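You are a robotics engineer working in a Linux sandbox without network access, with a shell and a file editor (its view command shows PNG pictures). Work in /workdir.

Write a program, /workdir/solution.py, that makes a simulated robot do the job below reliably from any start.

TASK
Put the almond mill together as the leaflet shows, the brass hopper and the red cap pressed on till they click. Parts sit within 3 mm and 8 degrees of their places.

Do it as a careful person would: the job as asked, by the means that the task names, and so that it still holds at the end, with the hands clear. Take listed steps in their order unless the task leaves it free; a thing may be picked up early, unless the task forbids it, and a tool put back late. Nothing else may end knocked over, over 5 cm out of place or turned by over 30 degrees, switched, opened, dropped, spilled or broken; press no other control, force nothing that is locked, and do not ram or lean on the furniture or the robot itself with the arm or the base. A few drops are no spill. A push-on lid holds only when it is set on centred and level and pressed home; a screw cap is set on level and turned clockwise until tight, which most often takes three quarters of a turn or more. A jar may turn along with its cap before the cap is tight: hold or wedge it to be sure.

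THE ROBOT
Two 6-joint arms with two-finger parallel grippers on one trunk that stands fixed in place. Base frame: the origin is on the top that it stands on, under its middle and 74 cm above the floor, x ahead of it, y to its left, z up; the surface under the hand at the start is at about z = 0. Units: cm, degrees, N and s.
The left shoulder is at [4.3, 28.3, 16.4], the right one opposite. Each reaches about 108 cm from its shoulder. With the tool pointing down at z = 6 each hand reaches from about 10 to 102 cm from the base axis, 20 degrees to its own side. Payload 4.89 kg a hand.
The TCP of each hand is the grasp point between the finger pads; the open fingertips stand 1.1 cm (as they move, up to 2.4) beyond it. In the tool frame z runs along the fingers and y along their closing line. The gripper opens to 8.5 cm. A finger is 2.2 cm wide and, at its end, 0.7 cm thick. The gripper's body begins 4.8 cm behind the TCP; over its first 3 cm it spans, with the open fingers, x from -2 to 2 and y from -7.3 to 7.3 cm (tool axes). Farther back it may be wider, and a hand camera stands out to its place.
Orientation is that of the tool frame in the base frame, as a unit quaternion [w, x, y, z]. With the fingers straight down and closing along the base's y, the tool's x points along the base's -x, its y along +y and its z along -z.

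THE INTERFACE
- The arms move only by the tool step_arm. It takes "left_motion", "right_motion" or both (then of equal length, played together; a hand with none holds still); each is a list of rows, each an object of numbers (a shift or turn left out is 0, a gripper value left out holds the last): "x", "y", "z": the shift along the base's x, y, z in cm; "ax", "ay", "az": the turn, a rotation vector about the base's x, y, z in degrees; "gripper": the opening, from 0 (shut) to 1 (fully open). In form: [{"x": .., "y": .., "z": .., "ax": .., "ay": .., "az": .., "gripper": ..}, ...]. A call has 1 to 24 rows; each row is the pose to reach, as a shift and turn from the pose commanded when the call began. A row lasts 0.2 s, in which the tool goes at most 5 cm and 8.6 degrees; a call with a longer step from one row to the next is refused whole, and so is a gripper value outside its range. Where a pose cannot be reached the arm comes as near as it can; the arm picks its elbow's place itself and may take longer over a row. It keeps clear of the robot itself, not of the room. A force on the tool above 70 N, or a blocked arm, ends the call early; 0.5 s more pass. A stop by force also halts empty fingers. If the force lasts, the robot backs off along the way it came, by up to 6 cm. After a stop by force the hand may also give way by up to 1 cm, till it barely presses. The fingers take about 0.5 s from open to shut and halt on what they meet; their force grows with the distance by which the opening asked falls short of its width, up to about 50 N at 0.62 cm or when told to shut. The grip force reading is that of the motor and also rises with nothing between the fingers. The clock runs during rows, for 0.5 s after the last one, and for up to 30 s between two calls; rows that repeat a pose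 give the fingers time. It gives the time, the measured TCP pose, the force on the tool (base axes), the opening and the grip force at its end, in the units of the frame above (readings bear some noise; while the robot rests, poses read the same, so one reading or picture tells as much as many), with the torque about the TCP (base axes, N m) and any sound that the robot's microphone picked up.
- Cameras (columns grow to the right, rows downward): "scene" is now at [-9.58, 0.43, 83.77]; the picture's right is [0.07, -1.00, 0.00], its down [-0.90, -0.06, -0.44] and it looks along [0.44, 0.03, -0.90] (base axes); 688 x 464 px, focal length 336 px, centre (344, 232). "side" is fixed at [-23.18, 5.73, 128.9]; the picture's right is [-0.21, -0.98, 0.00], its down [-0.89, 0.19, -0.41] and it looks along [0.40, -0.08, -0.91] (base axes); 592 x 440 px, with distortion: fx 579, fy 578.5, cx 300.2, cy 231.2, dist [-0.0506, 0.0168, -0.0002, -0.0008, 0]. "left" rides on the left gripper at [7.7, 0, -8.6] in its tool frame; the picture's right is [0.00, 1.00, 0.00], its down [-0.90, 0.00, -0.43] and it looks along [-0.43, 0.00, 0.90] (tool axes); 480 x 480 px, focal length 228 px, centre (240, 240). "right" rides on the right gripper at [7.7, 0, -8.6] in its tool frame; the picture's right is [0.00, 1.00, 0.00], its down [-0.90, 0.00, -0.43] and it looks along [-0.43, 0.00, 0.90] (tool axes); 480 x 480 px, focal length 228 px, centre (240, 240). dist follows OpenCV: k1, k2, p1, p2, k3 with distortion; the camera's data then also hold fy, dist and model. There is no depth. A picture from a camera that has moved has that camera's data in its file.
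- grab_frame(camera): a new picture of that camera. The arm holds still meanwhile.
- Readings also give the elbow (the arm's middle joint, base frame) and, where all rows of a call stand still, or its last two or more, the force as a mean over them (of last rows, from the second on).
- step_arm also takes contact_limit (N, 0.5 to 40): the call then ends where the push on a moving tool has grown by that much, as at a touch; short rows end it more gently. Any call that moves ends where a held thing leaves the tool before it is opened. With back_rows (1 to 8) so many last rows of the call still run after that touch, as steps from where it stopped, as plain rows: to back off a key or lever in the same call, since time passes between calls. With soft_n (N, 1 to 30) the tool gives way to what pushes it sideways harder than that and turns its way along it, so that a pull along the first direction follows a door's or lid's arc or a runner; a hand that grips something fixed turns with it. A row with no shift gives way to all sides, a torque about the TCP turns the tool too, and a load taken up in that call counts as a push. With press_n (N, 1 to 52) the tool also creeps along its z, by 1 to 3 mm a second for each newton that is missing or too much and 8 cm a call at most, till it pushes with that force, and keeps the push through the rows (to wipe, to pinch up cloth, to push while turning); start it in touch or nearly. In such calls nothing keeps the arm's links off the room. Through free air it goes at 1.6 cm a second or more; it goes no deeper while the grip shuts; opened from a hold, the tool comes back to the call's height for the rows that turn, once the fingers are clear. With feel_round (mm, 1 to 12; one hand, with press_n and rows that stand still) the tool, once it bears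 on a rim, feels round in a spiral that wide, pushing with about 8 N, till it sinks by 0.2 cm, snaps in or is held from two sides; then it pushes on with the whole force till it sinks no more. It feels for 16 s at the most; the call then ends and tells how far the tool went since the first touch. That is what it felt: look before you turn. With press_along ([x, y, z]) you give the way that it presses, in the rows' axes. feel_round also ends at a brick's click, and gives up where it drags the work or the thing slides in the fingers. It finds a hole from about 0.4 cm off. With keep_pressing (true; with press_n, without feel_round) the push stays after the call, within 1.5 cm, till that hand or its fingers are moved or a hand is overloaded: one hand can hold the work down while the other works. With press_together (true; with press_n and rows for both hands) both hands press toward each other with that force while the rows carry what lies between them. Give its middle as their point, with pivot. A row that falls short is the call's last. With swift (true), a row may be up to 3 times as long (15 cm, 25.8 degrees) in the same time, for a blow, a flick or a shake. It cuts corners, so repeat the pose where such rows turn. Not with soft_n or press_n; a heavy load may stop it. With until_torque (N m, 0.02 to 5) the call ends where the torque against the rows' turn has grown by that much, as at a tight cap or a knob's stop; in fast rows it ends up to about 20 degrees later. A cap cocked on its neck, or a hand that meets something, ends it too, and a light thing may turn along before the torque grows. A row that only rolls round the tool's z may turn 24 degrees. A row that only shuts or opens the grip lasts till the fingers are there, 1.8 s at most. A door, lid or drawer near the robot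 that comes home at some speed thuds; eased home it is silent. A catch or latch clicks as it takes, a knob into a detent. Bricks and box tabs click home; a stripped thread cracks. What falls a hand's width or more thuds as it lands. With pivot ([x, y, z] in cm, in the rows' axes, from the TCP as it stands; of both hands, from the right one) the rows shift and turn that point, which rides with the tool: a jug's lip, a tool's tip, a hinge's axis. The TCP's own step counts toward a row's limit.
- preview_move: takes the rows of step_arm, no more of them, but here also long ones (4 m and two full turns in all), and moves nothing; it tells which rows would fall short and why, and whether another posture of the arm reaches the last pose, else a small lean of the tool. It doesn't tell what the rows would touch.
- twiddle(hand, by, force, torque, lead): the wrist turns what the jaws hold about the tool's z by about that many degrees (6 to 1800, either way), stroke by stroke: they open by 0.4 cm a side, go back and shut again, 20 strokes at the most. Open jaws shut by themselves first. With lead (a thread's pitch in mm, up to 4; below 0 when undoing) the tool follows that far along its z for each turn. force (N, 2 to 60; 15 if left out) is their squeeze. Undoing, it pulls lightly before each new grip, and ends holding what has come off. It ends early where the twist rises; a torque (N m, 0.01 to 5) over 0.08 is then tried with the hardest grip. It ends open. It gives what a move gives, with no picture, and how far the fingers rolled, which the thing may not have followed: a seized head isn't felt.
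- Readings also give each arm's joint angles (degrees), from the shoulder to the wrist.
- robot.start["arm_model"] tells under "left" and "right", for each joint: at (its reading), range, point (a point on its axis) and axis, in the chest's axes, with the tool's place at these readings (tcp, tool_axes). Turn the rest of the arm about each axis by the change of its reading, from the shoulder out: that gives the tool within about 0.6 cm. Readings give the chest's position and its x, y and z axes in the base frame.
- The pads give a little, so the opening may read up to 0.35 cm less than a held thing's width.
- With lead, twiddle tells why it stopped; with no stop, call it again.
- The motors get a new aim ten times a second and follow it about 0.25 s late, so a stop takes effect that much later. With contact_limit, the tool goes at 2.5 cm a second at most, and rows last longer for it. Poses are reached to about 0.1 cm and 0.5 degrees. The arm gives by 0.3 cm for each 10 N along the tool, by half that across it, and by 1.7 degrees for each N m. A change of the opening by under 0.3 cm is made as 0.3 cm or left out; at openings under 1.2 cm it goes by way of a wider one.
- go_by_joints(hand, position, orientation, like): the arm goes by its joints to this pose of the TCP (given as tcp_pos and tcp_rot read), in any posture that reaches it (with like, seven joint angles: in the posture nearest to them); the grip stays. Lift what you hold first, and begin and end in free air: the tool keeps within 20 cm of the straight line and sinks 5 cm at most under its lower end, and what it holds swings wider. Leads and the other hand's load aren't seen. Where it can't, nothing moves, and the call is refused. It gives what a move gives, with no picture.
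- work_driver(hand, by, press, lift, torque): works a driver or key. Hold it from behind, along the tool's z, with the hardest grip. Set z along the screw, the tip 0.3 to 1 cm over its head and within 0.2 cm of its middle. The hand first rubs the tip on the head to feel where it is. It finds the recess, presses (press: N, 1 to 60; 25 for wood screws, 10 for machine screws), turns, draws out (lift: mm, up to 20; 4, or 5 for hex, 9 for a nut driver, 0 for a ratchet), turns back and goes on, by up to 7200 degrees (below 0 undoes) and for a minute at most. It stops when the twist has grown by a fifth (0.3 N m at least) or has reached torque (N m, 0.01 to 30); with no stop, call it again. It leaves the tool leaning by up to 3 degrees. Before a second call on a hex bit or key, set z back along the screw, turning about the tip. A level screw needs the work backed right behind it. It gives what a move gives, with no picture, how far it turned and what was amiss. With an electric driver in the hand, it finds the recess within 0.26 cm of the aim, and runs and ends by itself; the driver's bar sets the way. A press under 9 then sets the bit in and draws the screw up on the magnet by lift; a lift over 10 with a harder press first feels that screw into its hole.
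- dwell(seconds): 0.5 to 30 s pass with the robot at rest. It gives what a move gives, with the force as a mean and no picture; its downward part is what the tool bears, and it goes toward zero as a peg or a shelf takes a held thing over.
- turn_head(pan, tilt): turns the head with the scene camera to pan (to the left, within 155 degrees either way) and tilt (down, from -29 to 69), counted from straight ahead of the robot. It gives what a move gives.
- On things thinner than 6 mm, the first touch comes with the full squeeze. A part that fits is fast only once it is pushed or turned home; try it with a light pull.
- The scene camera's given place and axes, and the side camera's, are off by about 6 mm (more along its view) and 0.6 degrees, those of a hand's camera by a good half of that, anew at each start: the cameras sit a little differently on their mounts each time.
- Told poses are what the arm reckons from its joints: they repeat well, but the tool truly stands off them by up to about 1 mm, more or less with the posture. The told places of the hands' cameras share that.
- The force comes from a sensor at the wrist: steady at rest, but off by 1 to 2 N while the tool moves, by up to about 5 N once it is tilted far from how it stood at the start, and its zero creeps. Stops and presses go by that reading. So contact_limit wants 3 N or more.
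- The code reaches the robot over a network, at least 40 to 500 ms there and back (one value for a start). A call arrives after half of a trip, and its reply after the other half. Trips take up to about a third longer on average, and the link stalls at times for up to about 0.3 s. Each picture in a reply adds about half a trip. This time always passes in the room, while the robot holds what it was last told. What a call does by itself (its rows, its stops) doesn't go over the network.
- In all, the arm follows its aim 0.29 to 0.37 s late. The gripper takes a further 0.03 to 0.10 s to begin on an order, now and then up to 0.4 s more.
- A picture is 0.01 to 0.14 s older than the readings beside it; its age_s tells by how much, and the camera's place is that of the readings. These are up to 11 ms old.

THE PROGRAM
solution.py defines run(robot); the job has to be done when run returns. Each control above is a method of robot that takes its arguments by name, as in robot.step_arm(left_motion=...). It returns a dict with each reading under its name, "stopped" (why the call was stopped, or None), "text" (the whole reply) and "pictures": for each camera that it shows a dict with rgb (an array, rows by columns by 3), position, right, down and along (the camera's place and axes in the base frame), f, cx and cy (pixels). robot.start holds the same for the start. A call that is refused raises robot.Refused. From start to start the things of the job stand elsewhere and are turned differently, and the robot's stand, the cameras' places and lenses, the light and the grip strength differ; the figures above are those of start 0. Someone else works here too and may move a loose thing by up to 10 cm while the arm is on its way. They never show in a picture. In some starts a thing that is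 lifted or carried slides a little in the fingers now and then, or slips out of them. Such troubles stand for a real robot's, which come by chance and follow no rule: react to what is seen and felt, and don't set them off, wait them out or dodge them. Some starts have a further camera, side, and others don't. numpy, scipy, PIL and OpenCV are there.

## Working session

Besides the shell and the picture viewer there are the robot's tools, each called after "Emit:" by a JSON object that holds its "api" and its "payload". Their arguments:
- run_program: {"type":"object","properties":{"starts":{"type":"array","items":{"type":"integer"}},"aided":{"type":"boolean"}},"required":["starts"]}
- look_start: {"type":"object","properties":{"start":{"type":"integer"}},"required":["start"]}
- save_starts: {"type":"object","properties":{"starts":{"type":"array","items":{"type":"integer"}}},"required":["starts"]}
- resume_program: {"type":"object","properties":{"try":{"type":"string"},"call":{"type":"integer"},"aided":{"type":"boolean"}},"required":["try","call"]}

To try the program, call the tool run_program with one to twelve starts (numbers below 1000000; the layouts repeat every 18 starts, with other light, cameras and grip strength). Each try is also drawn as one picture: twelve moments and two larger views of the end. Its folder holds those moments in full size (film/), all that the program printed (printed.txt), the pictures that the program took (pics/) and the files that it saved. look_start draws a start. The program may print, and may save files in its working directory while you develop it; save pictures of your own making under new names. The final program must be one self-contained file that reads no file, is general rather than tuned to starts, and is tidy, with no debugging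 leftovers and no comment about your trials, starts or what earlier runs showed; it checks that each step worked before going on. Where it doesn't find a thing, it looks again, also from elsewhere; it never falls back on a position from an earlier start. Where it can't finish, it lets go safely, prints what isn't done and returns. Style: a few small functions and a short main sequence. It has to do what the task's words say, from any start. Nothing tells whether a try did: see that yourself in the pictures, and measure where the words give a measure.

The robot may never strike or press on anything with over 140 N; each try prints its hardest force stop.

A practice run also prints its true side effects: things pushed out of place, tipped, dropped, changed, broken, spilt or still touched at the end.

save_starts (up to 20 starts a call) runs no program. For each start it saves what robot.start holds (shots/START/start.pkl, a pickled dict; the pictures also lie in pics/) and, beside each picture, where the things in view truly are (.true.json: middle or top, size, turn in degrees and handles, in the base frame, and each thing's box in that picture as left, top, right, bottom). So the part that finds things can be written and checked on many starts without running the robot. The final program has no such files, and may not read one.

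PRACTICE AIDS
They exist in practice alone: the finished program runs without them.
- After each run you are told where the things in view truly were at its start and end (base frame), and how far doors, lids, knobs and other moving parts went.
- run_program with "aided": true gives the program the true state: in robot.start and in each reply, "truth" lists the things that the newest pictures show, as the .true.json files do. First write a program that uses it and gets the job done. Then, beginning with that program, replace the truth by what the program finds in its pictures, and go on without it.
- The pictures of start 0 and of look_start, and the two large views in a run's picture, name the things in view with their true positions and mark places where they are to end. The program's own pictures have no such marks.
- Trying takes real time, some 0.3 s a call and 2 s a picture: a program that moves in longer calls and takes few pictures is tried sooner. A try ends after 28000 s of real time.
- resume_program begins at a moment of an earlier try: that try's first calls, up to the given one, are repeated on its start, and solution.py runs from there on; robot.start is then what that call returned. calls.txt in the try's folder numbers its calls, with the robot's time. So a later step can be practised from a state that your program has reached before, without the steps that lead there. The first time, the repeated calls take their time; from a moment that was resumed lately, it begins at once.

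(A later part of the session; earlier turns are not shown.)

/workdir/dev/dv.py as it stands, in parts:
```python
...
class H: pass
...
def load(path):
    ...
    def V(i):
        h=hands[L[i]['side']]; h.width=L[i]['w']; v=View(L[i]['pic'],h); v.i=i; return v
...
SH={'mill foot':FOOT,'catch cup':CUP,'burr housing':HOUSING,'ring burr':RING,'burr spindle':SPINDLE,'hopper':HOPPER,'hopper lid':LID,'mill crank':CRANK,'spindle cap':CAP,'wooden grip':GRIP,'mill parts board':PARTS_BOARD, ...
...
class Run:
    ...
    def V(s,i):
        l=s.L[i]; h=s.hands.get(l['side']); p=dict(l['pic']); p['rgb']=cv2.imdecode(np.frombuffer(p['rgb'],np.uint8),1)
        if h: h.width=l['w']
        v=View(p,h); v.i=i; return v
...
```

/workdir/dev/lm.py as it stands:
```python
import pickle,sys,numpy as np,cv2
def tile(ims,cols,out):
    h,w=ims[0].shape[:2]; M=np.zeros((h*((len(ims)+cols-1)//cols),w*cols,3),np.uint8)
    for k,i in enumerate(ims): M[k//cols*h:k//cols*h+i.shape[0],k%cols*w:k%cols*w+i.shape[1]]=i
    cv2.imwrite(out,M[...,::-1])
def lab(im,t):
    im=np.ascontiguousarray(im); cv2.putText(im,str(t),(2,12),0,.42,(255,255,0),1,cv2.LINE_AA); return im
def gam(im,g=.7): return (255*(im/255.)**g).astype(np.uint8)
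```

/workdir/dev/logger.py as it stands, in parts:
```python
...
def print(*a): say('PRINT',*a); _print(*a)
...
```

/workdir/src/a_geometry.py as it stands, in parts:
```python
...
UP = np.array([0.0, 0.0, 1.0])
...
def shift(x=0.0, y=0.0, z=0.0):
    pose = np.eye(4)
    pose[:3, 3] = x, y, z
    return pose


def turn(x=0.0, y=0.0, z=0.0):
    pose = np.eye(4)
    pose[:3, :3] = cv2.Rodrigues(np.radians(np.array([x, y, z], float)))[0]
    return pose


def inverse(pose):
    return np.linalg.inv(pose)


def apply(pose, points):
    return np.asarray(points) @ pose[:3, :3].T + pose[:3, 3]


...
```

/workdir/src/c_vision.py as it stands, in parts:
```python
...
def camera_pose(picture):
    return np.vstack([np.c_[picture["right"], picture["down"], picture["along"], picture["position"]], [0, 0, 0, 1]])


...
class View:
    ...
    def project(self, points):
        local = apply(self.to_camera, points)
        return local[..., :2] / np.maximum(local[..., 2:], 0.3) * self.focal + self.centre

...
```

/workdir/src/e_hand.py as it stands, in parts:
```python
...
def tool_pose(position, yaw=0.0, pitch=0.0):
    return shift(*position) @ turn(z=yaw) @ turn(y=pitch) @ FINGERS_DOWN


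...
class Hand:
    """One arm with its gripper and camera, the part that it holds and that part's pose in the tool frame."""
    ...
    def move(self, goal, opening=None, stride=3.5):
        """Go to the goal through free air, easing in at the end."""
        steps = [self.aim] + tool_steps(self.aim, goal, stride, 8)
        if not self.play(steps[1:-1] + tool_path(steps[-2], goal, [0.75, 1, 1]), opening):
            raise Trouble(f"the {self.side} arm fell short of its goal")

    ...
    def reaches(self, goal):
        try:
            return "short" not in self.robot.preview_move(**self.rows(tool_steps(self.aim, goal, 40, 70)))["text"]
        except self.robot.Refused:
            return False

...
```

```bash
cd /workdir && cut -c1-230 runs/009_start10/notes.txt | head -60; echo; grep -v preview runs/009_start7/notes.txt | cut -c1-230 | sed -n '1,3p;13,22p;45,62p'; grep preview runs/009_start7/notes.txt | head -3; echo; tail -22 runs/009_start1000/notes.txt | cut -c1-230
```

```text
[16 28s] fixtures right [-0.14  0.34 -0.34  0.21 -0.2  -0.01] ['0.76', '0.73', '0.17'] at [41.5  0.3  1.3] err [ 0.02  0.11 -0.06] tilt 0/0 dyaw 0
[29 51s] fixtures left [ 0.42  0.05 -0.67 -0.1   0.11  0.36] ['0.56', '0.73', '0.43', '0.81'] at [41.6  0.1  1.3] err [ 0.12 -0.08 -0.06] tilt 0/0 dyaw 0
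[29 51s] stock cup 0.44 housing 0.73 burr 0.76 spindle MISSING hopper 0.59 lid 0.72 crank 0.53 cap 0.69 grip 0.75
[33 86s] located catch cup v14 sup 0.45 at [42.8 31.4  3.8] err [ 0.07 -0.01 -0.03] tilt 0/0 dyaw -0
[36 90s] pregrasp catch cup v15 sup 0.54 at [42.8 31.4  3.8] err [ 0.1  -0.   -0.02] tilt 0/0 dyaw -0 lean 0 yaw 28 tcp [ 0.   -0.    4.95] open 8.2
[38 94s] gripped w 5.79 F [0.4 0.3 0.1] 
[42 99s] held catch cup v16 sup 0.51 ev 116/118 change [-0.14 -0.06  0.03 -0.3  -0.79 -0.1 ]  err [ 0.13 -0.1   0.01] tilt 1/0 dyaw 1
[44 102s] held catch cup v17 sup 0.51 ev 115/114 change [-0.02  0.01  0.02 -0.06 -0.03  0.08]  err [ 0.12 -0.05  0.02] tilt 0/1 dyaw 0
[44 102s] tracked 0.67 mill foot v17 sup 0.68 at [41.6  0.1  1.4] err [ 0.13 -0.06  0.01] tilt 0/0 dyaw 0
[46 107s] lowered 0 0 short -0.01 w 5.79 F [-0.2  0.9  1. ] touch
[52 114s] located catch cup v19 sup 0.66 at [41.6  0.1  4. ] err [ 0.09 -0.09  0.03] tilt 0/0 dyaw -1
[52 114s] seated? catch cup [-0.03 -0.04  0.02 -0.03  0.01  0.07]
[56 120s] located burr housing v21 sup 0.71 at [26.6 23.5  2.3] err [ 0.13 -0.02 -0.02] tilt 0/0 dyaw -0
[59 123s] pregrasp burr housing v22 sup 0.68 at [26.6 23.5  2.3] err [ 0.13 -0.03 -0.01] tilt 0/0 dyaw 0 lean 0 yaw -15 tcp [0.   0.   3.61] open 7.4
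[61 128s] gripped w 4.95 F [-0.1  0.4  0. ] 
[65 133s] held burr housing v23 sup 0.62 ev 91/96 change [-0.   -0.07  0.01 -0.05 -0.85 -0.19]  err [0.13 0.08 0.02] tilt 1/0 dyaw 1
[67 136s] held burr housing v24 sup 0.65 ev 98/99 change [ 0.    0.    0.01 -0.04  0.17  0.19]  err [0.2  0.14 0.02] tilt 0/1 dyaw 0
[67 136s] tracked 0.72 catch cup v24 sup 0.72 at [41.6  0.1  4.1] err [ 0.1  -0.06  0.07] tilt 0/0 dyaw -0
[69 140s] lowered 0 0 short -0.20 w 4.95 F [-0.6  0.6  3. ] 
[75 148s] located burr housing v26 sup 0.75 at [41.6  0.   7.3] err [ 0.06 -0.09  0.07] tilt 0/0 dyaw -0
[75 148s] seated? burr housing [-0.05 -0.08 -0.09  0.01 -0.    0.18]
[79 154s] located ring burr v28 sup 0.76 at [34.9 12.8  2.1] err [ 0.11 -0.04  0.03] tilt 0/0 dyaw -0
[82 157s] pregrasp ring burr v29 sup 0.76 at [34.9 12.8  2.1] err [ 0.12 -0.05  0.03] tilt 0/0 dyaw -0 lean 0 yaw -24 tcp [0.   0.   3.68] open 6.1
[84 161s] gripped w 3.69 F [0.3 0.3 0.5] 
[89 167s] held ring burr v30 sup 0.70 ev 55/57 change [-0.02 -0.07  0.01  0.01 -1.3  -0.1 ]  err [ 0.15 -0.09  0.11] tilt 1/0 dyaw -0
[91 169s] held ring burr v31 sup 0.73 ev 58/58 change [-0.01 -0.    0.01  0.05 -0.13  0.31]  err [ 0.13 -0.1   0.01] tilt 0/1 dyaw -1
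[91 169s] tracked 0.71 burr housing v31 sup 0.76 at [41.5  0.   7.2] err [ 0.03 -0.09  0.03] tilt 0/0 dyaw -1
[93 174s] lowered 0 0 short 0.02 w 3.69 F [-0.4 -0.1  1. ] touch
[99 181s] located ring burr v33 sup 0.73 at [41.5  0.   8.4] err [ 0.15 -0.07  0.09] tilt 0/0 dyaw -0
[99 181s] seated? ring burr [-0.01  0.02  0.    0.01 -0.    0.34]
[104 191s] not recognised burr spindle v35 sup 0.32 at [ 34.5 -51.9   6.2] err [ -6.86 -71.02  -0.39] tilt 24/0 dyaw -40
[108 197s] PRINT burr spindle: the left arm fell short of its goal
[112 202s] not recognised burr spindle v38 sup 0.19 at [26.  35.4  5.5] err [-15.39  16.31  -1.12] tilt 22/0 dyaw 11
[120 214s] stock spindle MISSING hopper 0.58 lid 0.62 crank 0.50 cap 0.61 grip 0.76
[121 247s] PRINT burr spindle: the left arm fell short of its goal
[125 252s] not recognised burr spindle v44 sup 0.23 at [23.2 34.4  7.3] err [-18.23  15.27   0.71] tilt 158/0 dyaw -23
[133 264s] stock spindle MISSING hopper 0.55 lid 0.59 crank 0.50 cap 0.61 grip 0.75
[134 297s] PRINT burr spindle: the left arm fell short of its goal
[138 302s] not recognised burr spindle v50 sup 0.26 at [24.5 33.5  1.1] err [-16.89  14.41  -5.47] tilt 94/0 dyaw -7
[146 314s] stock spindle MISSING hopper 0.55 lid 0.55 crank 0.50 cap 0.60 grip 0.75
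[150 350s] located burr spindle v56 sup 0.41 at [54.9 21.3  5.7] err [13.54  2.22 -0.95] tilt 28/0 dyaw 16
[153 360s] pregrasp burr spindle v57 sup 0.41 at [54.9 21.3  5.6] err [13.5   2.23 -0.96] tilt 28/0 dyaw 16 lean 40 yaw -6 tcp [-1.65  0.95  8.93] open 3.4
[155 365s] gripped w 0.0 F [-0.1  0.6  0. ] 
[155 365s] PRINT burr spindle: the fingers did not close on it
[162 374s] not recognised burr spindle v59 sup 0.35 at [55.5 20.9  4.9] err [14.12  1.79 -1.73] tilt 144/0 dyaw -32
[170 387s] stock spindle MISSING hopper 0.58 lid 0.59 crank 0.50 cap 0.63 grip 0.79
[171 419s] PRINT burr spindle: the left arm fell short of its goal
[175 424s] not recognised burr spindle v65 sup 0.22 at [23.2 34.4  7.3] err [-18.15  15.3    0.71] tilt 158/0 dyaw 42
[183 437s] stock spindle MISSING hopper 0.56 lid 0.60 crank 0.49 cap 0.62 grip 0.77
[187 471s] not recognised burr spindle v71 sup 0.19 at [39.8 24.3  1.2] err [-1.6   5.21 -5.43] tilt 72/0 dyaw 1
[188 477s] PRINT burr spindle: the left arm fell short of its goal
[188 477s] PRINT not done: burr spindle
[189 480s] real 876 in calls 388

[16 29s] fixtures right [ 0.05  0.27 -0.05  0.23 -0.02 -0.17] ['0.70', '0.70', '0.54'] at [30.1 -3.4  1.3] err [ 0.05  0.12 -0.05] tilt 0/0 dyaw 1
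[29 53s] fixtures left [-0.36  0.08  0.61 -0.23 -0.25  0.01] ['0.48', '0.75', '0.60', '0.79'] at [30.2 -3.7  1.4] err [ 0.1  -0.16 -0.04] tilt 0/0 dyaw 0
[29 53s] stock cup 0.43 housing 0.70 burr 0.74 spindle MISSING hopper 0.62 lid 0.66 crank 0.67 cap 0.70 grip 0.65
[57 127s] PRINT burr housing: the left arm fell short of its goal
[63 134s] located burr housing v22 sup 0.73 at [21.9 30.5  2.1] err [ 0.08 -0.06  0.04] tilt 15/15 dyaw -1
[701 255s] pregrasp burr housing v23 sup 0.69 at [21.9 30.5  2.1] err [ 0.08 -0.08  0.05] tilt 15/15 dyaw -1 lean 20 yaw -20 tcp [-0.6  -0.34  3.84] open 7.4
[703 259s] gripped w 4.96 F [-2.5  0.4  1.2] 
[708 267s] held burr housing v24 sup 0.72 ev 127/128 change [-0.04 -0.15  0.02  0.07 -0.33 -0.61]  err [-0.06 -0.23 -0.07] tilt 0/0 dyaw -0
[710 270s] held burr housing v25 sup 0.68 ev 116/117 change [ 0.    0.    0.01  0.05  0.23 -0.13]  err [-0.04 -0.22  0.05] tilt 0/0 dyaw 1
[710 270s] tracked 0.68 catch cup v25 sup 0.68 at [30.2 -3.6  4. ] err [ 0.06 -0.11  0.04] tilt 0/0 dyaw 0
[712 275s] lowered 0 0 short -0.04 w 4.96 F [-1.9  2.   0.6] touch
[718 284s] located burr housing v27 sup 0.76 at [30.3 -3.5  7.2] err [ 0.08 -0.15  0.01] tilt 0/0 dyaw 1
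[718 284s] seated? burr housing [ 0.07  0.09 -0.12  0.01 -0.    0.18]
[792 411s] PRINT burr spindle: the left arm fell short of its goal
[795 416s] EVENT stopped in row 3 (left hand): the force on the tool passed its limit a {"left joints allow a turn about the tool's z of": [180.0, -160.0]}
[795 416s] PRINT burr spindle: the left arm fell short of its goal
[798 420s] EVENT stopped in row 3 (left hand): the force on the tool passed its limit a {"left joints allow a turn about the tool's z of": [180.0, -160.0]}
[798 420s] PRINT burr spindle: the left arm fell short of its goal
[801 424s] EVENT stopped in row 3 (left hand): the force on the tool passed its limit a {"left joints allow a turn about the tool's z of": [180.0, -160.0]}
[801 424s] PRINT burr spindle: the left arm fell short of its goal
[803 427s] PRINT not done: burr spindle
[804 431s] real 640 in calls 415
[64 134s] preview left hand would fall short: row 1 (row 1: the arm would meet the robot's body; short by 7.6 cm and 10.0 degrees; no clear posture reaches the last pos
[65 134s] preview left hand would fall short: row 1 (row 1: the arm would meet the robot's body; short by 7.7 cm and 16.0 degrees; no clear posture reaches the last pos
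[66 134s] preview left hand would fall short: row 1 (row 1: the arm would meet the robot's body; short by 7.6 cm and 14.0 degrees; no clear posture reaches the last pos

[114 218s] preview left hand would fall short: row 1 (row 1: the arm would meet the robot's body; short by 2.9 cm and 10.0 degrees; another posture of the arm reaches th
[115 218s] preview left hand would fall short: row 1 (row 1: the arm would meet the robot's body; short by 1.9 cm and 5.0 degrees; another posture of the arm reaches the
[116 218s] preview left hand would fall short: row 1 (row 1: the arm would meet the robot's body; short by 1.9 cm and 5.0 degrees; another posture of the arm reaches the
[117 218s] preview left hand would fall short: row 1 (row 1: the arm would meet the robot's body; short by 2.9 cm and 10.0 degrees; another posture of the arm reaches th
[118 218s] preview left hand would fall short: row 1 (row 1: the arm would meet the robot's body; short by 1.9 cm and 5.0 degrees; another posture of the arm reaches the
[119 218s] preview left hand would fall short: row 1 (row 1: the arm would meet the robot's body; short by 1.9 cm and 5.0 degrees; another posture of the arm reaches the
[122 224s] pregrasp ring burr v35 sup 0.77 at [32.5 15.   2.9] err [-0.03 -0.01  0.04] tilt 90/90 dyaw 26 lean 80 yaw 3 tcp [1.66 0.96 1.78] open 6.1
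[124 228s] gripped w 3.67 F [ 0.8 -0.3  0.9] 
[128 237s] put down w 3.67 F [-0.3  0.3  0.8] touch
[134 245s] located ring burr v37 sup 0.81 at [32.  17.3  2.9] err [-0.01  0.04  0.04] tilt 89/90 dyaw 25
[138 251s] pregrasp ring burr v38 sup 0.73 at [32.  17.3  2.9] err [-0.02  0.04  0.04] tilt 90/90 dyaw 25 lean 40 yaw 14 tcp [-1.46 -0.84  3.26] open 4.4
[140 255s] gripped w 3.72 F [ 0.3 -0.7  0.7] 
[146 268s] put down w 3.72 F [-0.5  0.2 -0.7] touch
[152 276s] located ring burr v40 sup 0.78 at [33.9 16.1  2.1] err [-0.1   0.06  0.  ] tilt 180/0 dyaw 4
[156 282s] pregrasp ring burr v41 sup 0.71 at [33.9 16.1  2.1] err [-0.09  0.06  0.  ] tilt 180/0 dyaw 10 lean 160 yaw 0 tcp [-0.    0.42 -0.39] open 6.1
[158 287s] gripped w 3.72 F [ 0.7 -0.1  1. ] 
[164 299s] put down w 3.72 F [-0.9  0.7 -1.2] 
[170 308s] located ring burr v43 sup 0.49 at [33.7 17.3  3.2] err [0.25 0.14 0.3 ] tilt 78/90 dyaw 0
[174 314s] pregrasp ring burr v44 sup 0.42 at [33.7 17.3  3.3] err [0.24 0.13 0.37] tilt 78/90 dyaw 6 lean 30 yaw -2 tcp [-0.81  0.47  3.43] open 6.1
[175 316s] PRINT ring burr: the fingers met something
[177 319s] PRINT not done: ring burr
[178 322s] real 505 in calls 317
```

```bash
cd /workdir && grep -v preview runs/009_start7/notes.txt | cut -c1-200 | sed -n '33,47p'; grep preview runs/009_start7/notes.txt | cut -d'(' -f2 | cut -d';' -f1 | sort | uniq -c; sed -n '786,796p' runs/009_start7/calls.txt | cut -c1-300
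```

```text
[751 335s] not recognised burr spindle v38 sup 0.29 at [ 26.1 -28.2   4.2] err [-11.92 -41.25  -2.43] tilt 22/0 dyaw -14
[756 344s] not recognised burr spindle v40 sup 0.37 at [48.9 11.9  4.8] err [10.88 -1.08 -1.83] tilt 25/0 dyaw 9
[764 356s] stock spindle MISSING hopper 0.68 lid 0.00 crank 0.00 cap 0.00 grip 0.00
[768 366s] located burr spindle v46 sup 0.40 at [50.2 11.8  7.8] err [12.18 -1.15  1.19] tilt 30/0 dyaw 13
[771 373s] pregrasp burr spindle v47 sup 0.34 at [50.2 11.8  7.8] err [12.21 -1.16  1.2 ] tilt 29/0 dyaw 12 lean 20 yaw -30 tcp [-0.85  0.85  9.48] open 3.4
[771 373s] PRINT burr spindle: it is no longer there
[777 382s] not recognised burr spindle v49 sup 0.40 at [49.7 11.8  7. ] err [11.73 -1.17  0.43] tilt 32/0 dyaw -5
[785 393s] stock spindle MISSING hopper 0.65 lid 0.00 crank 0.00 cap 0.00 grip 0.00
[789 404s] not recognised burr spindle v55 sup 0.38 at [48.8 11.8  5. ] err [10.78 -1.19 -1.57] tilt 25/0 dyaw 35
[791 409s] EVENT stopped in row 7 (left hand): the force on the tool passed its limit a {"left joints allow a turn about the tool's z of": [180.0, -160.0]}
[791 409s] PRINT burr spindle: the left arm fell short of its goal
[792 411s] EVENT stopped in row 3 (left hand): the force on the tool passed its limit a {"left joints allow a turn about the tool's z of": [180.0, -160.0]}
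[792 411s] PRINT burr spindle: the left arm fell short of its goal
[795 416s] EVENT stopped in row 3 (left hand): the force on the tool passed its limit a {"left joints allow a turn about the tool's z of": [180.0, -160.0]}
[795 416s] PRINT burr spindle: the left arm fell short of its goal
    486 row 1: the arm would meet the robot's body
    149 row 2: the arm would meet the robot's body
786 401.3 s step_arm
787 401.4 s grab_frame
788 403.6 s step_arm
789 403.8 s grab_frame
790 406.7 s step_arm
791 408.6 s step_arm
792 411.3 s step_arm
793 412.3 s step_arm
794 414.3 s step_arm
795 415.6 s step_arm
796 416.6 s step_arm
```

View /workdir/runs/009_start7/film.png

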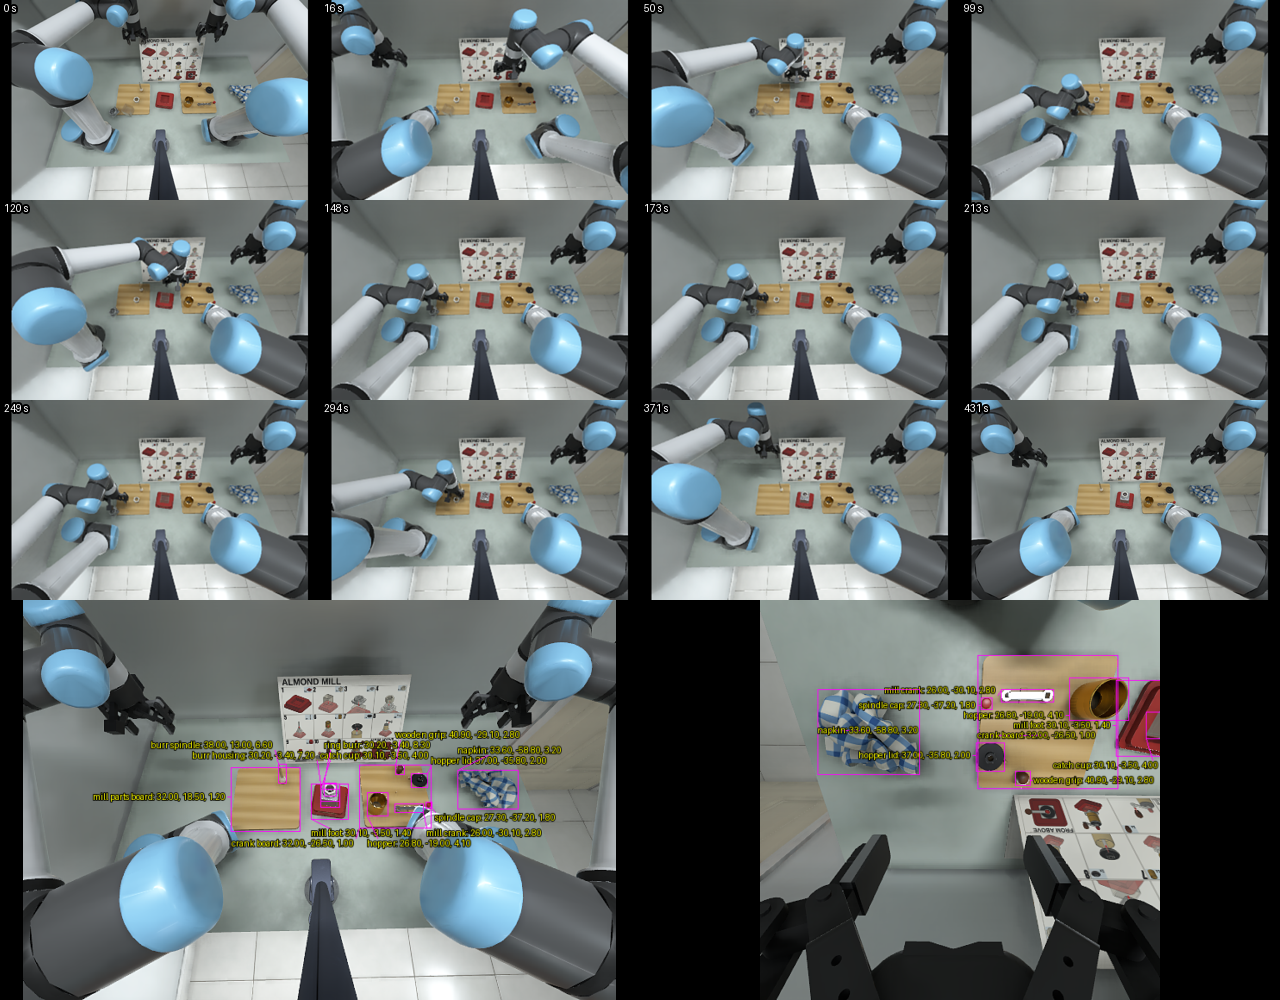

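```bash
cd /workdir && cat > solution.py <<'E'
def run(robot):
    print(robot.start['text'][:1500])
    robot.grab_frame(camera='scene'); robot.grab_frame(camera='left')
    robot.turn_head(pan=70,tilt=35); robot.grab_frame(camera='scene')
    robot.turn_head(pan=-70,tilt=35); robot.grab_frame(camera='scene')
E
```

```text
(no output)
```

Emit:
{"api": "resume_program", "payload": {"try": "009_start7", "call": 791}}

```text
start 7: the program ran to its end; ended at 414 s after 6 calls; force stops 1, the hardest at 99 N; side effects: none; picture: runs/010_start7/film.png
truly, at the start (base frame, cm): mill foot middle [30.1, -3.5, 1.4], turned -100.0 degrees; catch cup middle [22.1, 20.8, 3.8], turned -23.0 degrees; burr housing middle [21.8, 30.6, 2.1], turned -47.0 degrees; ring burr middle [30.1, 15.9, 2.1], turned 74.0 degrees; burr spindle middle [38.0, 13.0, 6.6], turned -90.0 degrees; hopper lid middle [37.0, -35.8, 2.0], turned 16.0 degrees; mill crank middle [26.0, -30.1, 2.8], turned -90.0 degrees; wooden grip middle [40.9, -29.1, 2.8], turned -169.0 degrees; hopper middle [26.8, -19.0, 4.1], turned -83.0 degrees; spindle cap middle [27.3, -37.2, 1.8], turned 59.0 degrees; mill leaflet middle [55.5, -8.6, 13.3], turned -90.0 degrees; mill parts board middle [32.0, 18.5, 1.2], turned -90.0 degrees; crank board middle [32.0, -26.5, 1.0], turned -90.0 degrees
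truly, at the end (base frame, cm): mill foot middle [30.1, -3.5, 1.4], turned -100.0 degrees; catch cup middle [30.1, -3.5, 4.0], turned -10.0 degrees; burr housing middle [30.2, -3.4, 7.2], turned -100.0 degrees; ring burr middle [30.2, -3.4, 8.3], turned 80.0 degrees; burr spindle middle [38.0, 13.0, 6.6], turned -90.0 degrees; hopper lid middle [37.0, -35.8, 2.0], turned 16.0 degrees; mill crank middle [26.0, -30.1, 2.8], turned -90.0 degrees; wooden grip middle [40.9, -29.1, 2.8], turned -169.0 degrees; hopper middle [26.8, -19.0, 4.1], turned -83.0 degrees; spindle cap middle [27.3, -37.2, 1.8], turned 59.0 degrees; napkin middle [33.6, -58.8, 3.2], its own corners [[34.8, -51.5, 0.0], [39.9, -59.2, 0.4], [32.7, -66.8, 0.1], [29.3, -59.5, 3.5]], 19% lying open; crank board middle [32.0, -26.5, 1.0], turned -90.0 degrees; mill leaflet middle [55.5, -8.6, 13.3], turned -90.0 degrees; mill parts board middle [32.0, 18.5, 1.2], turned -90.0 degrees
clock: 408.6
left_tcp_pos: [64.68, 17.74, 30.25]
left_tcp_rot: [-0.001, 0.001, 1.0, 0.001]
left_wrist_force: [-2.0, 1.0, -0.1]
left_torque: [-0.18, -0.21, 0.02]
left_grip_width: 8.53
left_grip_force: 0.0
left_joint angles: [10.3, 17.8, 0.0, 75.7, 93.3, 90.1, 10.2]
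left_elbow: [18.69, 38.99, 56.9]
right_tcp_pos: [35.95, -42.02, 32.03]
right_tcp_rot: [0.002, 0.0, 1.0, -0.001]
right_wrist_force: [0.4, -0.1, 0.4]
right_torque: [0.0, 0.06, 0.01]
right_grip_width: 8.53
right_grip_force: 0.0
right_joint angles: [-26.6, -31.7, 0.0, 116.4, 84.8, 90.0, -26.6]
right_elbow: [-13.69, -31.42, 52.62]
left joints allow a turn about the tool's z of: [180.0, -160.0]
chest position: [0.0, -0.01, 16.4]
chest axes: [[1.0, -0.0001, 0.0], [0.0001, 1.0, 0.0], [0.0, 0.0, 1.0]]
head pan, tilt: [-0.9, 64.1]
stops so far: 1, the hardest at 99 N
stopped in row 7 (left hand): the force on the tool passed its limit at 99 N (the readings are from after the stop); the commanded pose is now the measured one
```

```bash
cd /workdir && ls runs/010_start7/pics | tail -12 && cd dev && ./py -c "
from lm import *
import glob
F=sorted(glob.glob('../runs/010_start7/pics/*.png'))[-4:]
ims=[cv2.resize(cv2.imread(f)[...,::-1],(688,464)) for f in F]; tile(ims,2,'/tmp/a.png')"
```

```text
828_scene.json
828_scene.png
829_left.json
829_left.png
831_scene.json
831_scene.png
833_scene.json
833_scene.png
```

View /tmp/a.png

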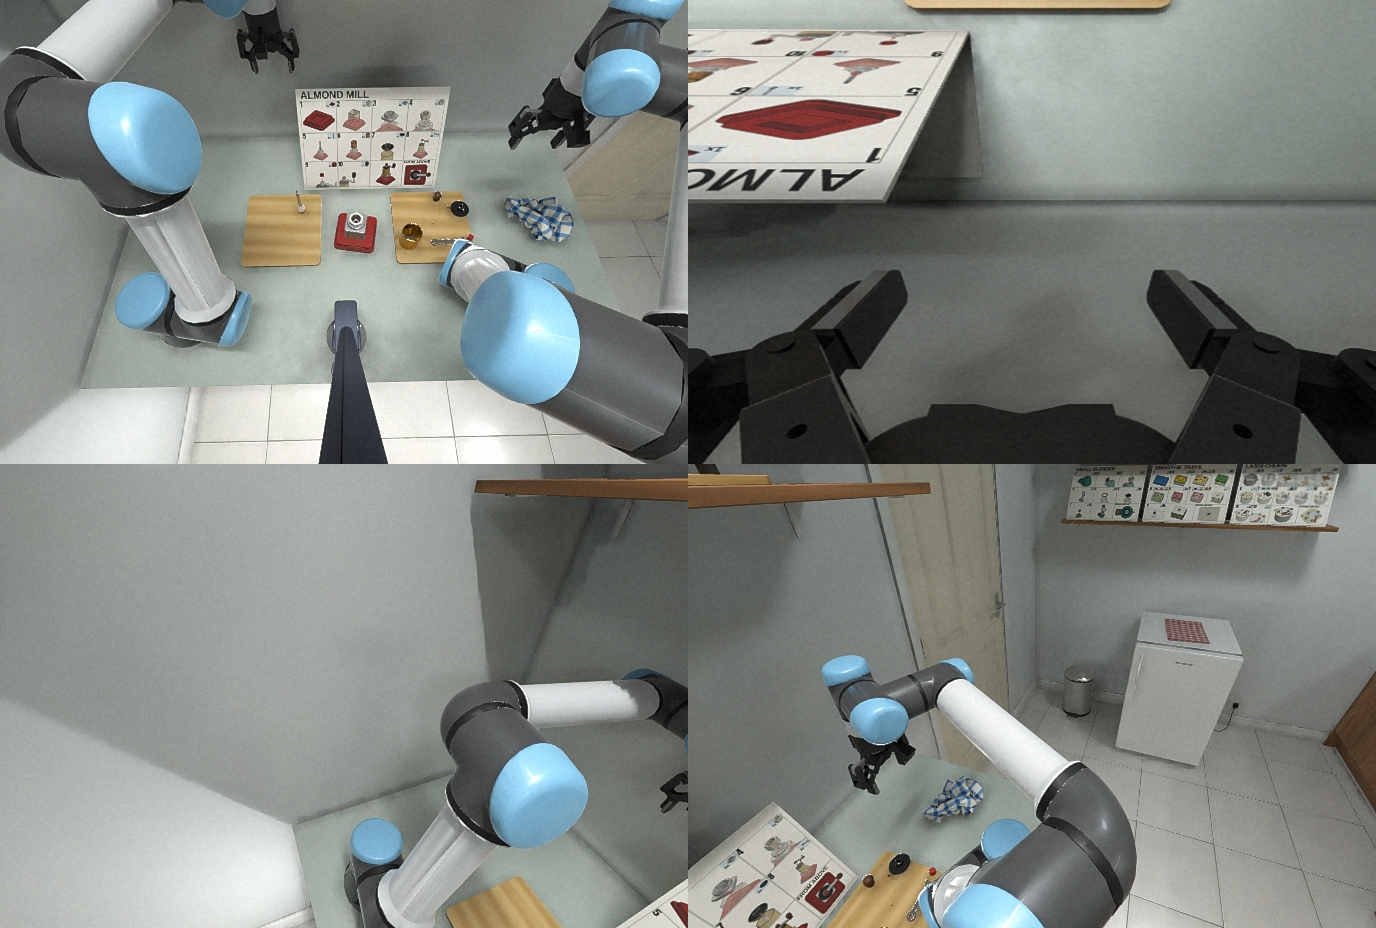

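```bash
cd /workdir/dev && ./py -c "
from dv import *
import json
c=json.load(open('../runs/010_start7/pics/828_scene.json')); print({k:v for k,v in c.items() if k!='truth'})
def g(u,v):
    d=np.array(c['along'])+np.array(c['right'])*(u-c['cx'])/c['f']+np.array(c['down'])*(v-c['cy'])/c['f']; p=np.array(c['position']); return p-d*p[2]/d[2]
print(g(80,386),g(128,235),g(250,140),g(480,131),g(300,383),g(580,220))
ims=[]
for s in range(108,126):
    R=Run(s); T={**{t['name']:t for t in R.start['truth']},**R.T}
    print(s%18,'napkin',T['napkin']['centre'][:2],'leaf',T['mill leaflet']['centre'][:2],T['mill leaflet']['yaw'],'foot',T['mill foot']['centre'][:2],'L',R.start['left_tcp_pos'],'R',R.start['right_tcp_pos'], 'near base',[(n.split()[-1],round(np.hypot(t['centre'][0]-6,abs(t['centre'][1])-42))) for n,t in T.items() if n in SH and np.hypot(t['centre'][0]-6,abs(t['centre'][1])-42)<24])
    ims.append(lab(cv2.resize(R.start['pictures']['scene']['rgb'],(344,232),interpolation=cv2.INTER_AREA),s%18))
tile(ims,5,'/tmp/a.png')
"
```

```text
{'position': [-9.57, -0.1, 83.76], 'right': [-0.0163, -0.9999, 0.0], 'down': [-0.8998, 0.0147, -0.4361], 'along': [0.4361, -0.0071, -0.8999], 'f': 308.7, 'cx': 344.0, 'cy': 232.0, 'age_s': 0.097}
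[-9.48 64.01  0.  ] [31.08 64.07  0.  ] [67.59 31.77  0.  ] [ 70.44 -50.14   0.  ] [-9.7  10.63  0.  ] [ 33.94 -73.34   0.  ]
0 napkin [33.6, -48.8] leaf [57.6, 5.3] -89.0 foot [26.8, 6.3] L [56.75, 27.48, 29.51] R [52.42, -19.98, 27.96] near base [('crank', 20)]
1 napkin [38.6, -53.8] leaf [62.5, 6.1] -92.0 foot [40.5, 2.3] L [53.89, 27.32, 30.22] R [56.61, -28.27, 30.75] near base [('burr', 22), ('cap', 23)]
2 napkin [33.6, -53.8] leaf [57.2, -1.3] -90.0 foot [34.7, 1.2] L [61.66, 35.99, 30.47] R [53.52, -17.04, 31.08] near base [('housing', 20), ('lid', 17)]
3 napkin [38.6, -53.8] leaf [62.4, 2.1] -92.0 foot [35.6, 0.5] L [49.21, 26.89, 28.19] R [53.83, -15.88, 27.48] near base [('lid', 21)]
4 napkin [28.6, -48.8] leaf [52.6, 5.0] -90.0 foot [25.4, 6.5] L [55.09, 44.97, 24.42] R [55.69, -6.58, 30.24] near base [('housing', 17), ('burr', 22), ('crank', 24)]
5 napkin [38.6, -53.8] leaf [62.8, 2.2] -91.0 foot [43.2, 3.1] L [55.53, 25.45, 24.79] R [52.94, -18.5, 24.61] near base [('cup', 21)]
6 napkin [28.6, -53.8] leaf [52.9, 2.1] -90.0 foot [23.8, 0.8] L [52.65, 19.35, 27.54] R [49.31, -26.65, 26.58] near base [('burr', 18)]
7 napkin [33.6, -58.8] leaf [55.5, -8.6] -90.0 foot [30.1, -3.5] L [52.82, 18.98, 31.65] R [50.87, -23.69, 26.11] near base [('housing', 19), ('crank', 23), ('cap', 22)]
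8 napkin [38.6, -58.8] leaf [62.1, -1.9] -90.0 foot [36.3, -1.6] L [53.59, 16.55, 32.66] R [50.55, -24.37, 34.42] near base []
9 napkin [33.6, -53.8] leaf [57.1, -1.2] -91.0 foot [31.3, 0.6] L [48.37, 28.55, 34.86] R [53.43, -17.15, 28.35] near base [('housing', 20), ('crank', 24), ('grip', 20)]
10 napkin [38.6, -53.8] leaf [61.8, 1.0] -89.0 foot [41.5, 0.2] L [57.38, 17.5, 26.87] R [49.84, -25.79, 31.59] near base []
11 napkin [33.6, -48.8] leaf [57.6, 2.5] -92.0 foot [32.5, 4.4] L [46.38, 31.55, 25.62] R [54.33, -13.98, 32.53] near base [('cup', 16), ('housing', 21)]
12 napkin [38.6, -58.8] leaf [61.4, -5.9] -90.0 foot [39.5, -5.1] L [63.03, 20.58, 30.51] R [57.68, -36.0, 30.05] near base [('cup', 24), ('lid', 22)]
13 napkin [33.6, -48.8] leaf [57.0, 6.0] -90.0 foot [32.8, 4.9] L [56.69, 24.98, 26.06] R [54.79, -11.96, 29.39] near base []
14 napkin [33.6, -53.8] leaf [57.5, 0.5] -91.0 foot [28.8, -0.1] L [61.97, 30.08, 25.94] R [50.24, -24.86, 27.11] near base [('crank', 20)]
15 napkin [33.6, -63.8] leaf [57.1, -12.6] -93.0 foot [37.0, -11.1] L [64.21, 8.34, 28.12] R [47.0, -45.51, 34.43] near base [('crank', 19)]
16 napkin [33.6, -48.8] leaf [56.9, 7.0] -89.0 foot [37.9, 5.7] L [58.44, 33.47, 30.98] R [54.19, -14.65, 29.23] near base [('crank', 23)]
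17 napkin [38.6, -53.8] leaf [63.0, 0.4] -91.0 foot [41.8, 1.6] L [58.06, 24.89, 25.8] R [65.67, -22.77, 28.57] near base [('housing', 23), ('crank', 22), ('grip', 21)]
```

View /tmp/a.png

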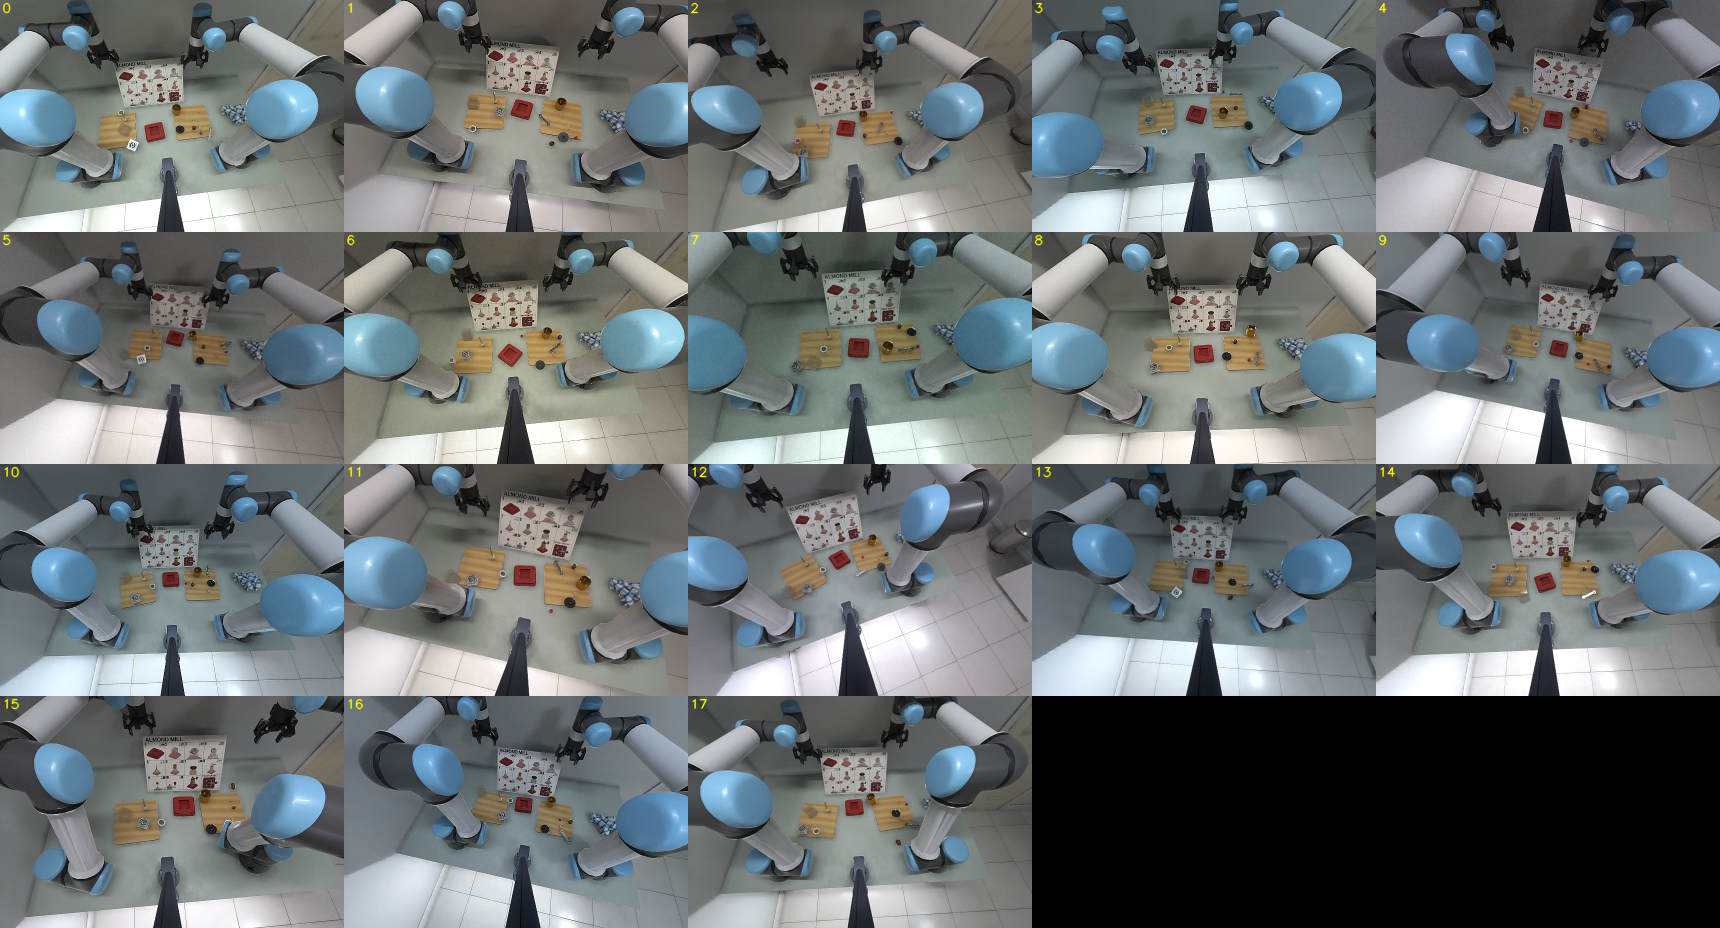

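```bash
cd /workdir && cat src/[a-e]_*.py | grep -v '^from [a-g]_.*# DEV' > solution.py && cat >> solution.py <<'E'
def run(robot):
    import pickle
    H=[Hand(robot,s) for s in('right','left')]; out=[]
    for h in H: h.move(tool_pose([*h.pose[:2,3],34])); h.move(h.rest)
    h=H[1]; h.move(tool_pose([42,24,28]))
    u=np.array([np.cos(-.5),np.sin(-.5),0])
    for tilt in (0,12,24):
        for z in (4,11,20):
            line=''
            for yaw in (-130,-90,-45,0,45,90):
                for d in range(14,27,2):
                    t=shift(*(h.base+d*u+[0,0,z]))@turn(*np.cross(UP,u)*tilt)@tool_pose([0,0,0],yaw); ok=h.reaches(t); out.append((t,ok)); line+='+' if ok else '.'
                line+=' '
            print(f'{tilt:2} {z:2}',line)
    pickle.dump(out,open('reach.pkl','wb'))
E
```

```text
(no output)
```

Emit:
{"api": "run_program", "payload": {"starts": [10], "aided": true}}

```text
start 10: the program ran to its end; ended at 41 s after 383 calls; force stops 0; side effects: none; picture: runs/011_start10/film.png
truly, at the start (base frame, cm): mill foot middle [41.5, 0.2, 1.4], turned -178.0 degrees; catch cup middle [42.7, 31.4, 3.8], turned -152.0 degrees; burr housing middle [26.6, 23.6, 2.3], turned -165.0 degrees; ring burr middle [35.0, 12.9, 2.1], turned -54.0 degrees; burr spindle middle [41.5, 19.2, 6.6], turned -79.0 degrees; hopper lid middle [37.0, -28.2, 2.0], turned -173.0 degrees; mill crank middle [48.7, -27.7, 2.1], turned 167.0 degrees; wooden grip middle [35.7, -14.9, 2.8], turned -92.0 degrees; hopper middle [44.7, -19.0, 4.1], turned 31.0 degrees; spindle cap middle [37.6, -10.5, 1.8], turned 15.0 degrees; mill leaflet middle [61.8, 1.0, 13.3], turned -89.0 degrees; crank board middle [37.0, -21.5, 1.0], turned -90.0 degrees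; mill parts board middle [34.5, 23.4, 1.2], turned -79.0 degrees; napkin middle [38.6, -53.8, 3.2], its own corners [[39.8, -46.5, 0.0], [44.9, -54.2, 0.4], [37.7, -61.8, 0.1], [34.3, -54.5, 3.5]], 19% lying open
truly, at the end (base frame, cm): mill foot middle [41.5, 0.2, 1.4], turned -178.0 degrees; catch cup middle [42.7, 31.4, 3.8], turned -152.0 degrees; burr housing middle [26.6, 23.6, 2.3], turned -165.0 degrees; ring burr middle [35.0, 12.9, 2.1], turned -54.0 degrees; burr spindle middle [41.5, 19.2, 6.6], turned -79.0 degrees; hopper lid middle [37.0, -28.2, 2.0], turned -173.0 degrees; mill crank middle [48.7, -27.7, 2.1], turned 167.0 degrees; wooden grip middle [35.7, -14.9, 2.8], turned -92.0 degrees; hopper middle [44.7, -19.0, 4.1], turned 31.0 degrees; spindle cap middle [37.6, -10.5, 1.8], turned 15.0 degrees; mill parts board middle [34.5, 23.4, 1.2], turned -79.0 degrees; napkin middle [38.6, -53.8, 3.2], its own corners [[39.8, -46.5, 0.0], [44.9, -54.2, 0.4], [37.7, -61.8, 0.1], [34.3, -54.5, 3.5]], 19% lying open; mill leaflet middle [61.8, 1.0, 13.3], turned -89.0 degrees; crank board middle [37.0, -21.5, 1.0], turned -90.0 degrees
 0  4 .....++ .....++ .....++ .....++ .....++ .....++ 
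 0 11 ...++++ ....+++ ....+++ ....+++ ....+++ ....+++ 
 0 20 ..+++++ ...++++ ...++++ ..+++++ ..+++++ ...++++ 
12  4 ..+++++ ..+++++ ..+++++ ...++++ ..+++++ ..+++++ 
12 11 .++++++ ...++++ ..+++++ ..+++++ ..+++++ ...++++ 
12 20 .++++++ .++++++ ..+++++ .++++++ +++++++ .++++++ 
24  4 .++++++ .++++++ +++++++ ..+++++ .++++++ .++++++ 
24 11 .++++++ .++++++ .++++++ +++++++ .++++++ .++++++ 
24 20 +++++++ +++++++ +++++++ +++++++ +++++++ +++++++
```

```bash
cd /workdir/dev && ./py -c "
from dv import *
import glob
ims=[]
for f in glob.glob('../runs/00[35]*/*.pkl'):
    L=pickle.load(open(f,'rb'))
    for i,l in enumerate(L):
        tag=str({k:v for k,v in l.items() if isinstance(v,str)})
        if 'ring' in tag and ('show' in tag or 'side' in tag.replace(\"'side'\",'') or 'bottom' in tag):
            t=[t for t in l['truth'] if t['name']=='ring burr']
            if not t: continue
            p=l['pic']; q=apply(inverse(camera_pose(p)),t[0]['centre']); u=q[:2]/q[2]*p['f']+240; r=3.2/q[2]*p['f']; k=150/r
            ims.append(lab(gam(cv2.warpAffine(p['rgb'],np.array([[k,0,150-k*u[0]],[0,k,150-k*u[1]]]),(300,300),flags=cv2.INTER_CUBIC)),f'{i} {l.get(\"tag\")} {t[0][\"tilt\"]}'))
R=Run('009_start1000')
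for i in range(33,45):
    l=R.L[i]; t=[t for t in l['truth'] if t['name']=='ring burr']
    if not t: continue
    v=R.V(i); q=apply(v.to_camera,t[0]['centre']); u=v.project(t[0]['centre']); k=150/(3.4/q[2]*228)
    ims.append(lab(gam(cv2.warpAffine(v.rgb,np.array([[k,0,150-k*u[0]],[0,k,150-k*u[1]]]),(300,300),flags=cv2.INTER_CUBIC)),f'{i} {t[0][\"tilt\"]}'))
tile(ims,6,'/tmp/a.png')
"; grep -n -B6 -A3 slipped ../runs/009_start1000/notes.txt | cut -c1-220; grep -h EVENT ../runs/009_start1000/notes.txt | cut -c1-250
```

```text
22-[79 166s] located burr housing v26 sup 0.79 at [41.4  0.2  7.2] err [-0.04  0.02  0.02] tilt 0/0 dyaw -1
23-[79 166s] seated? burr housing [-0.05  0.01 -0.07  0.   -0.    0.11]
24-[83 172s] located ring burr v28 sup 0.79 at [34.6 12.8  2.1] err [-0.05 -0.   -0.01] tilt 0/0 dyaw -0
25-[86 176s] pregrasp ring burr v29 sup 0.73 at [34.6 12.8  2.1] err [-0.05 -0.02  0.02] tilt 0/0 dyaw -0 lean 0 yaw -24 tcp [-0.    0.    3.68] open 6.1
26-[88 180s] gripped w 3.67 F [0.4 0.3 0.1] 
27-[89 182s] EVENT stopped in row 6 (left hand): the held thing left the tool; the comman {"left joints allow a turn about the tool's z of": [170.0, -170.0]}
28:[89 182s] PRINT ring burr: it slipped out of the fingers
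29-[94 188s] located ring burr v31 sup 0.78 at [34.3 12.9  2.1] err [-0.06  0.03 -0.  ] tilt 180/0 dyaw 18
30-[98 194s] pregrasp ring burr v32 sup 0.74 at [34.3 12.9  2.1] err [-0.06  0.01  0.03] tilt 180/0 dyaw 13 lean 160 yaw -25 tcp [ 0.   -0.42 -0.39] open 6.1
31-[100 198s] gripped w 3.67 F [ 0.3 -0.1 -0.3] 
[89 182s] EVENT stopped in row 6 (left hand): the held thing left the tool; the comman {"left joints allow a turn about the tool's z of": [170.0, -170.0]}
```

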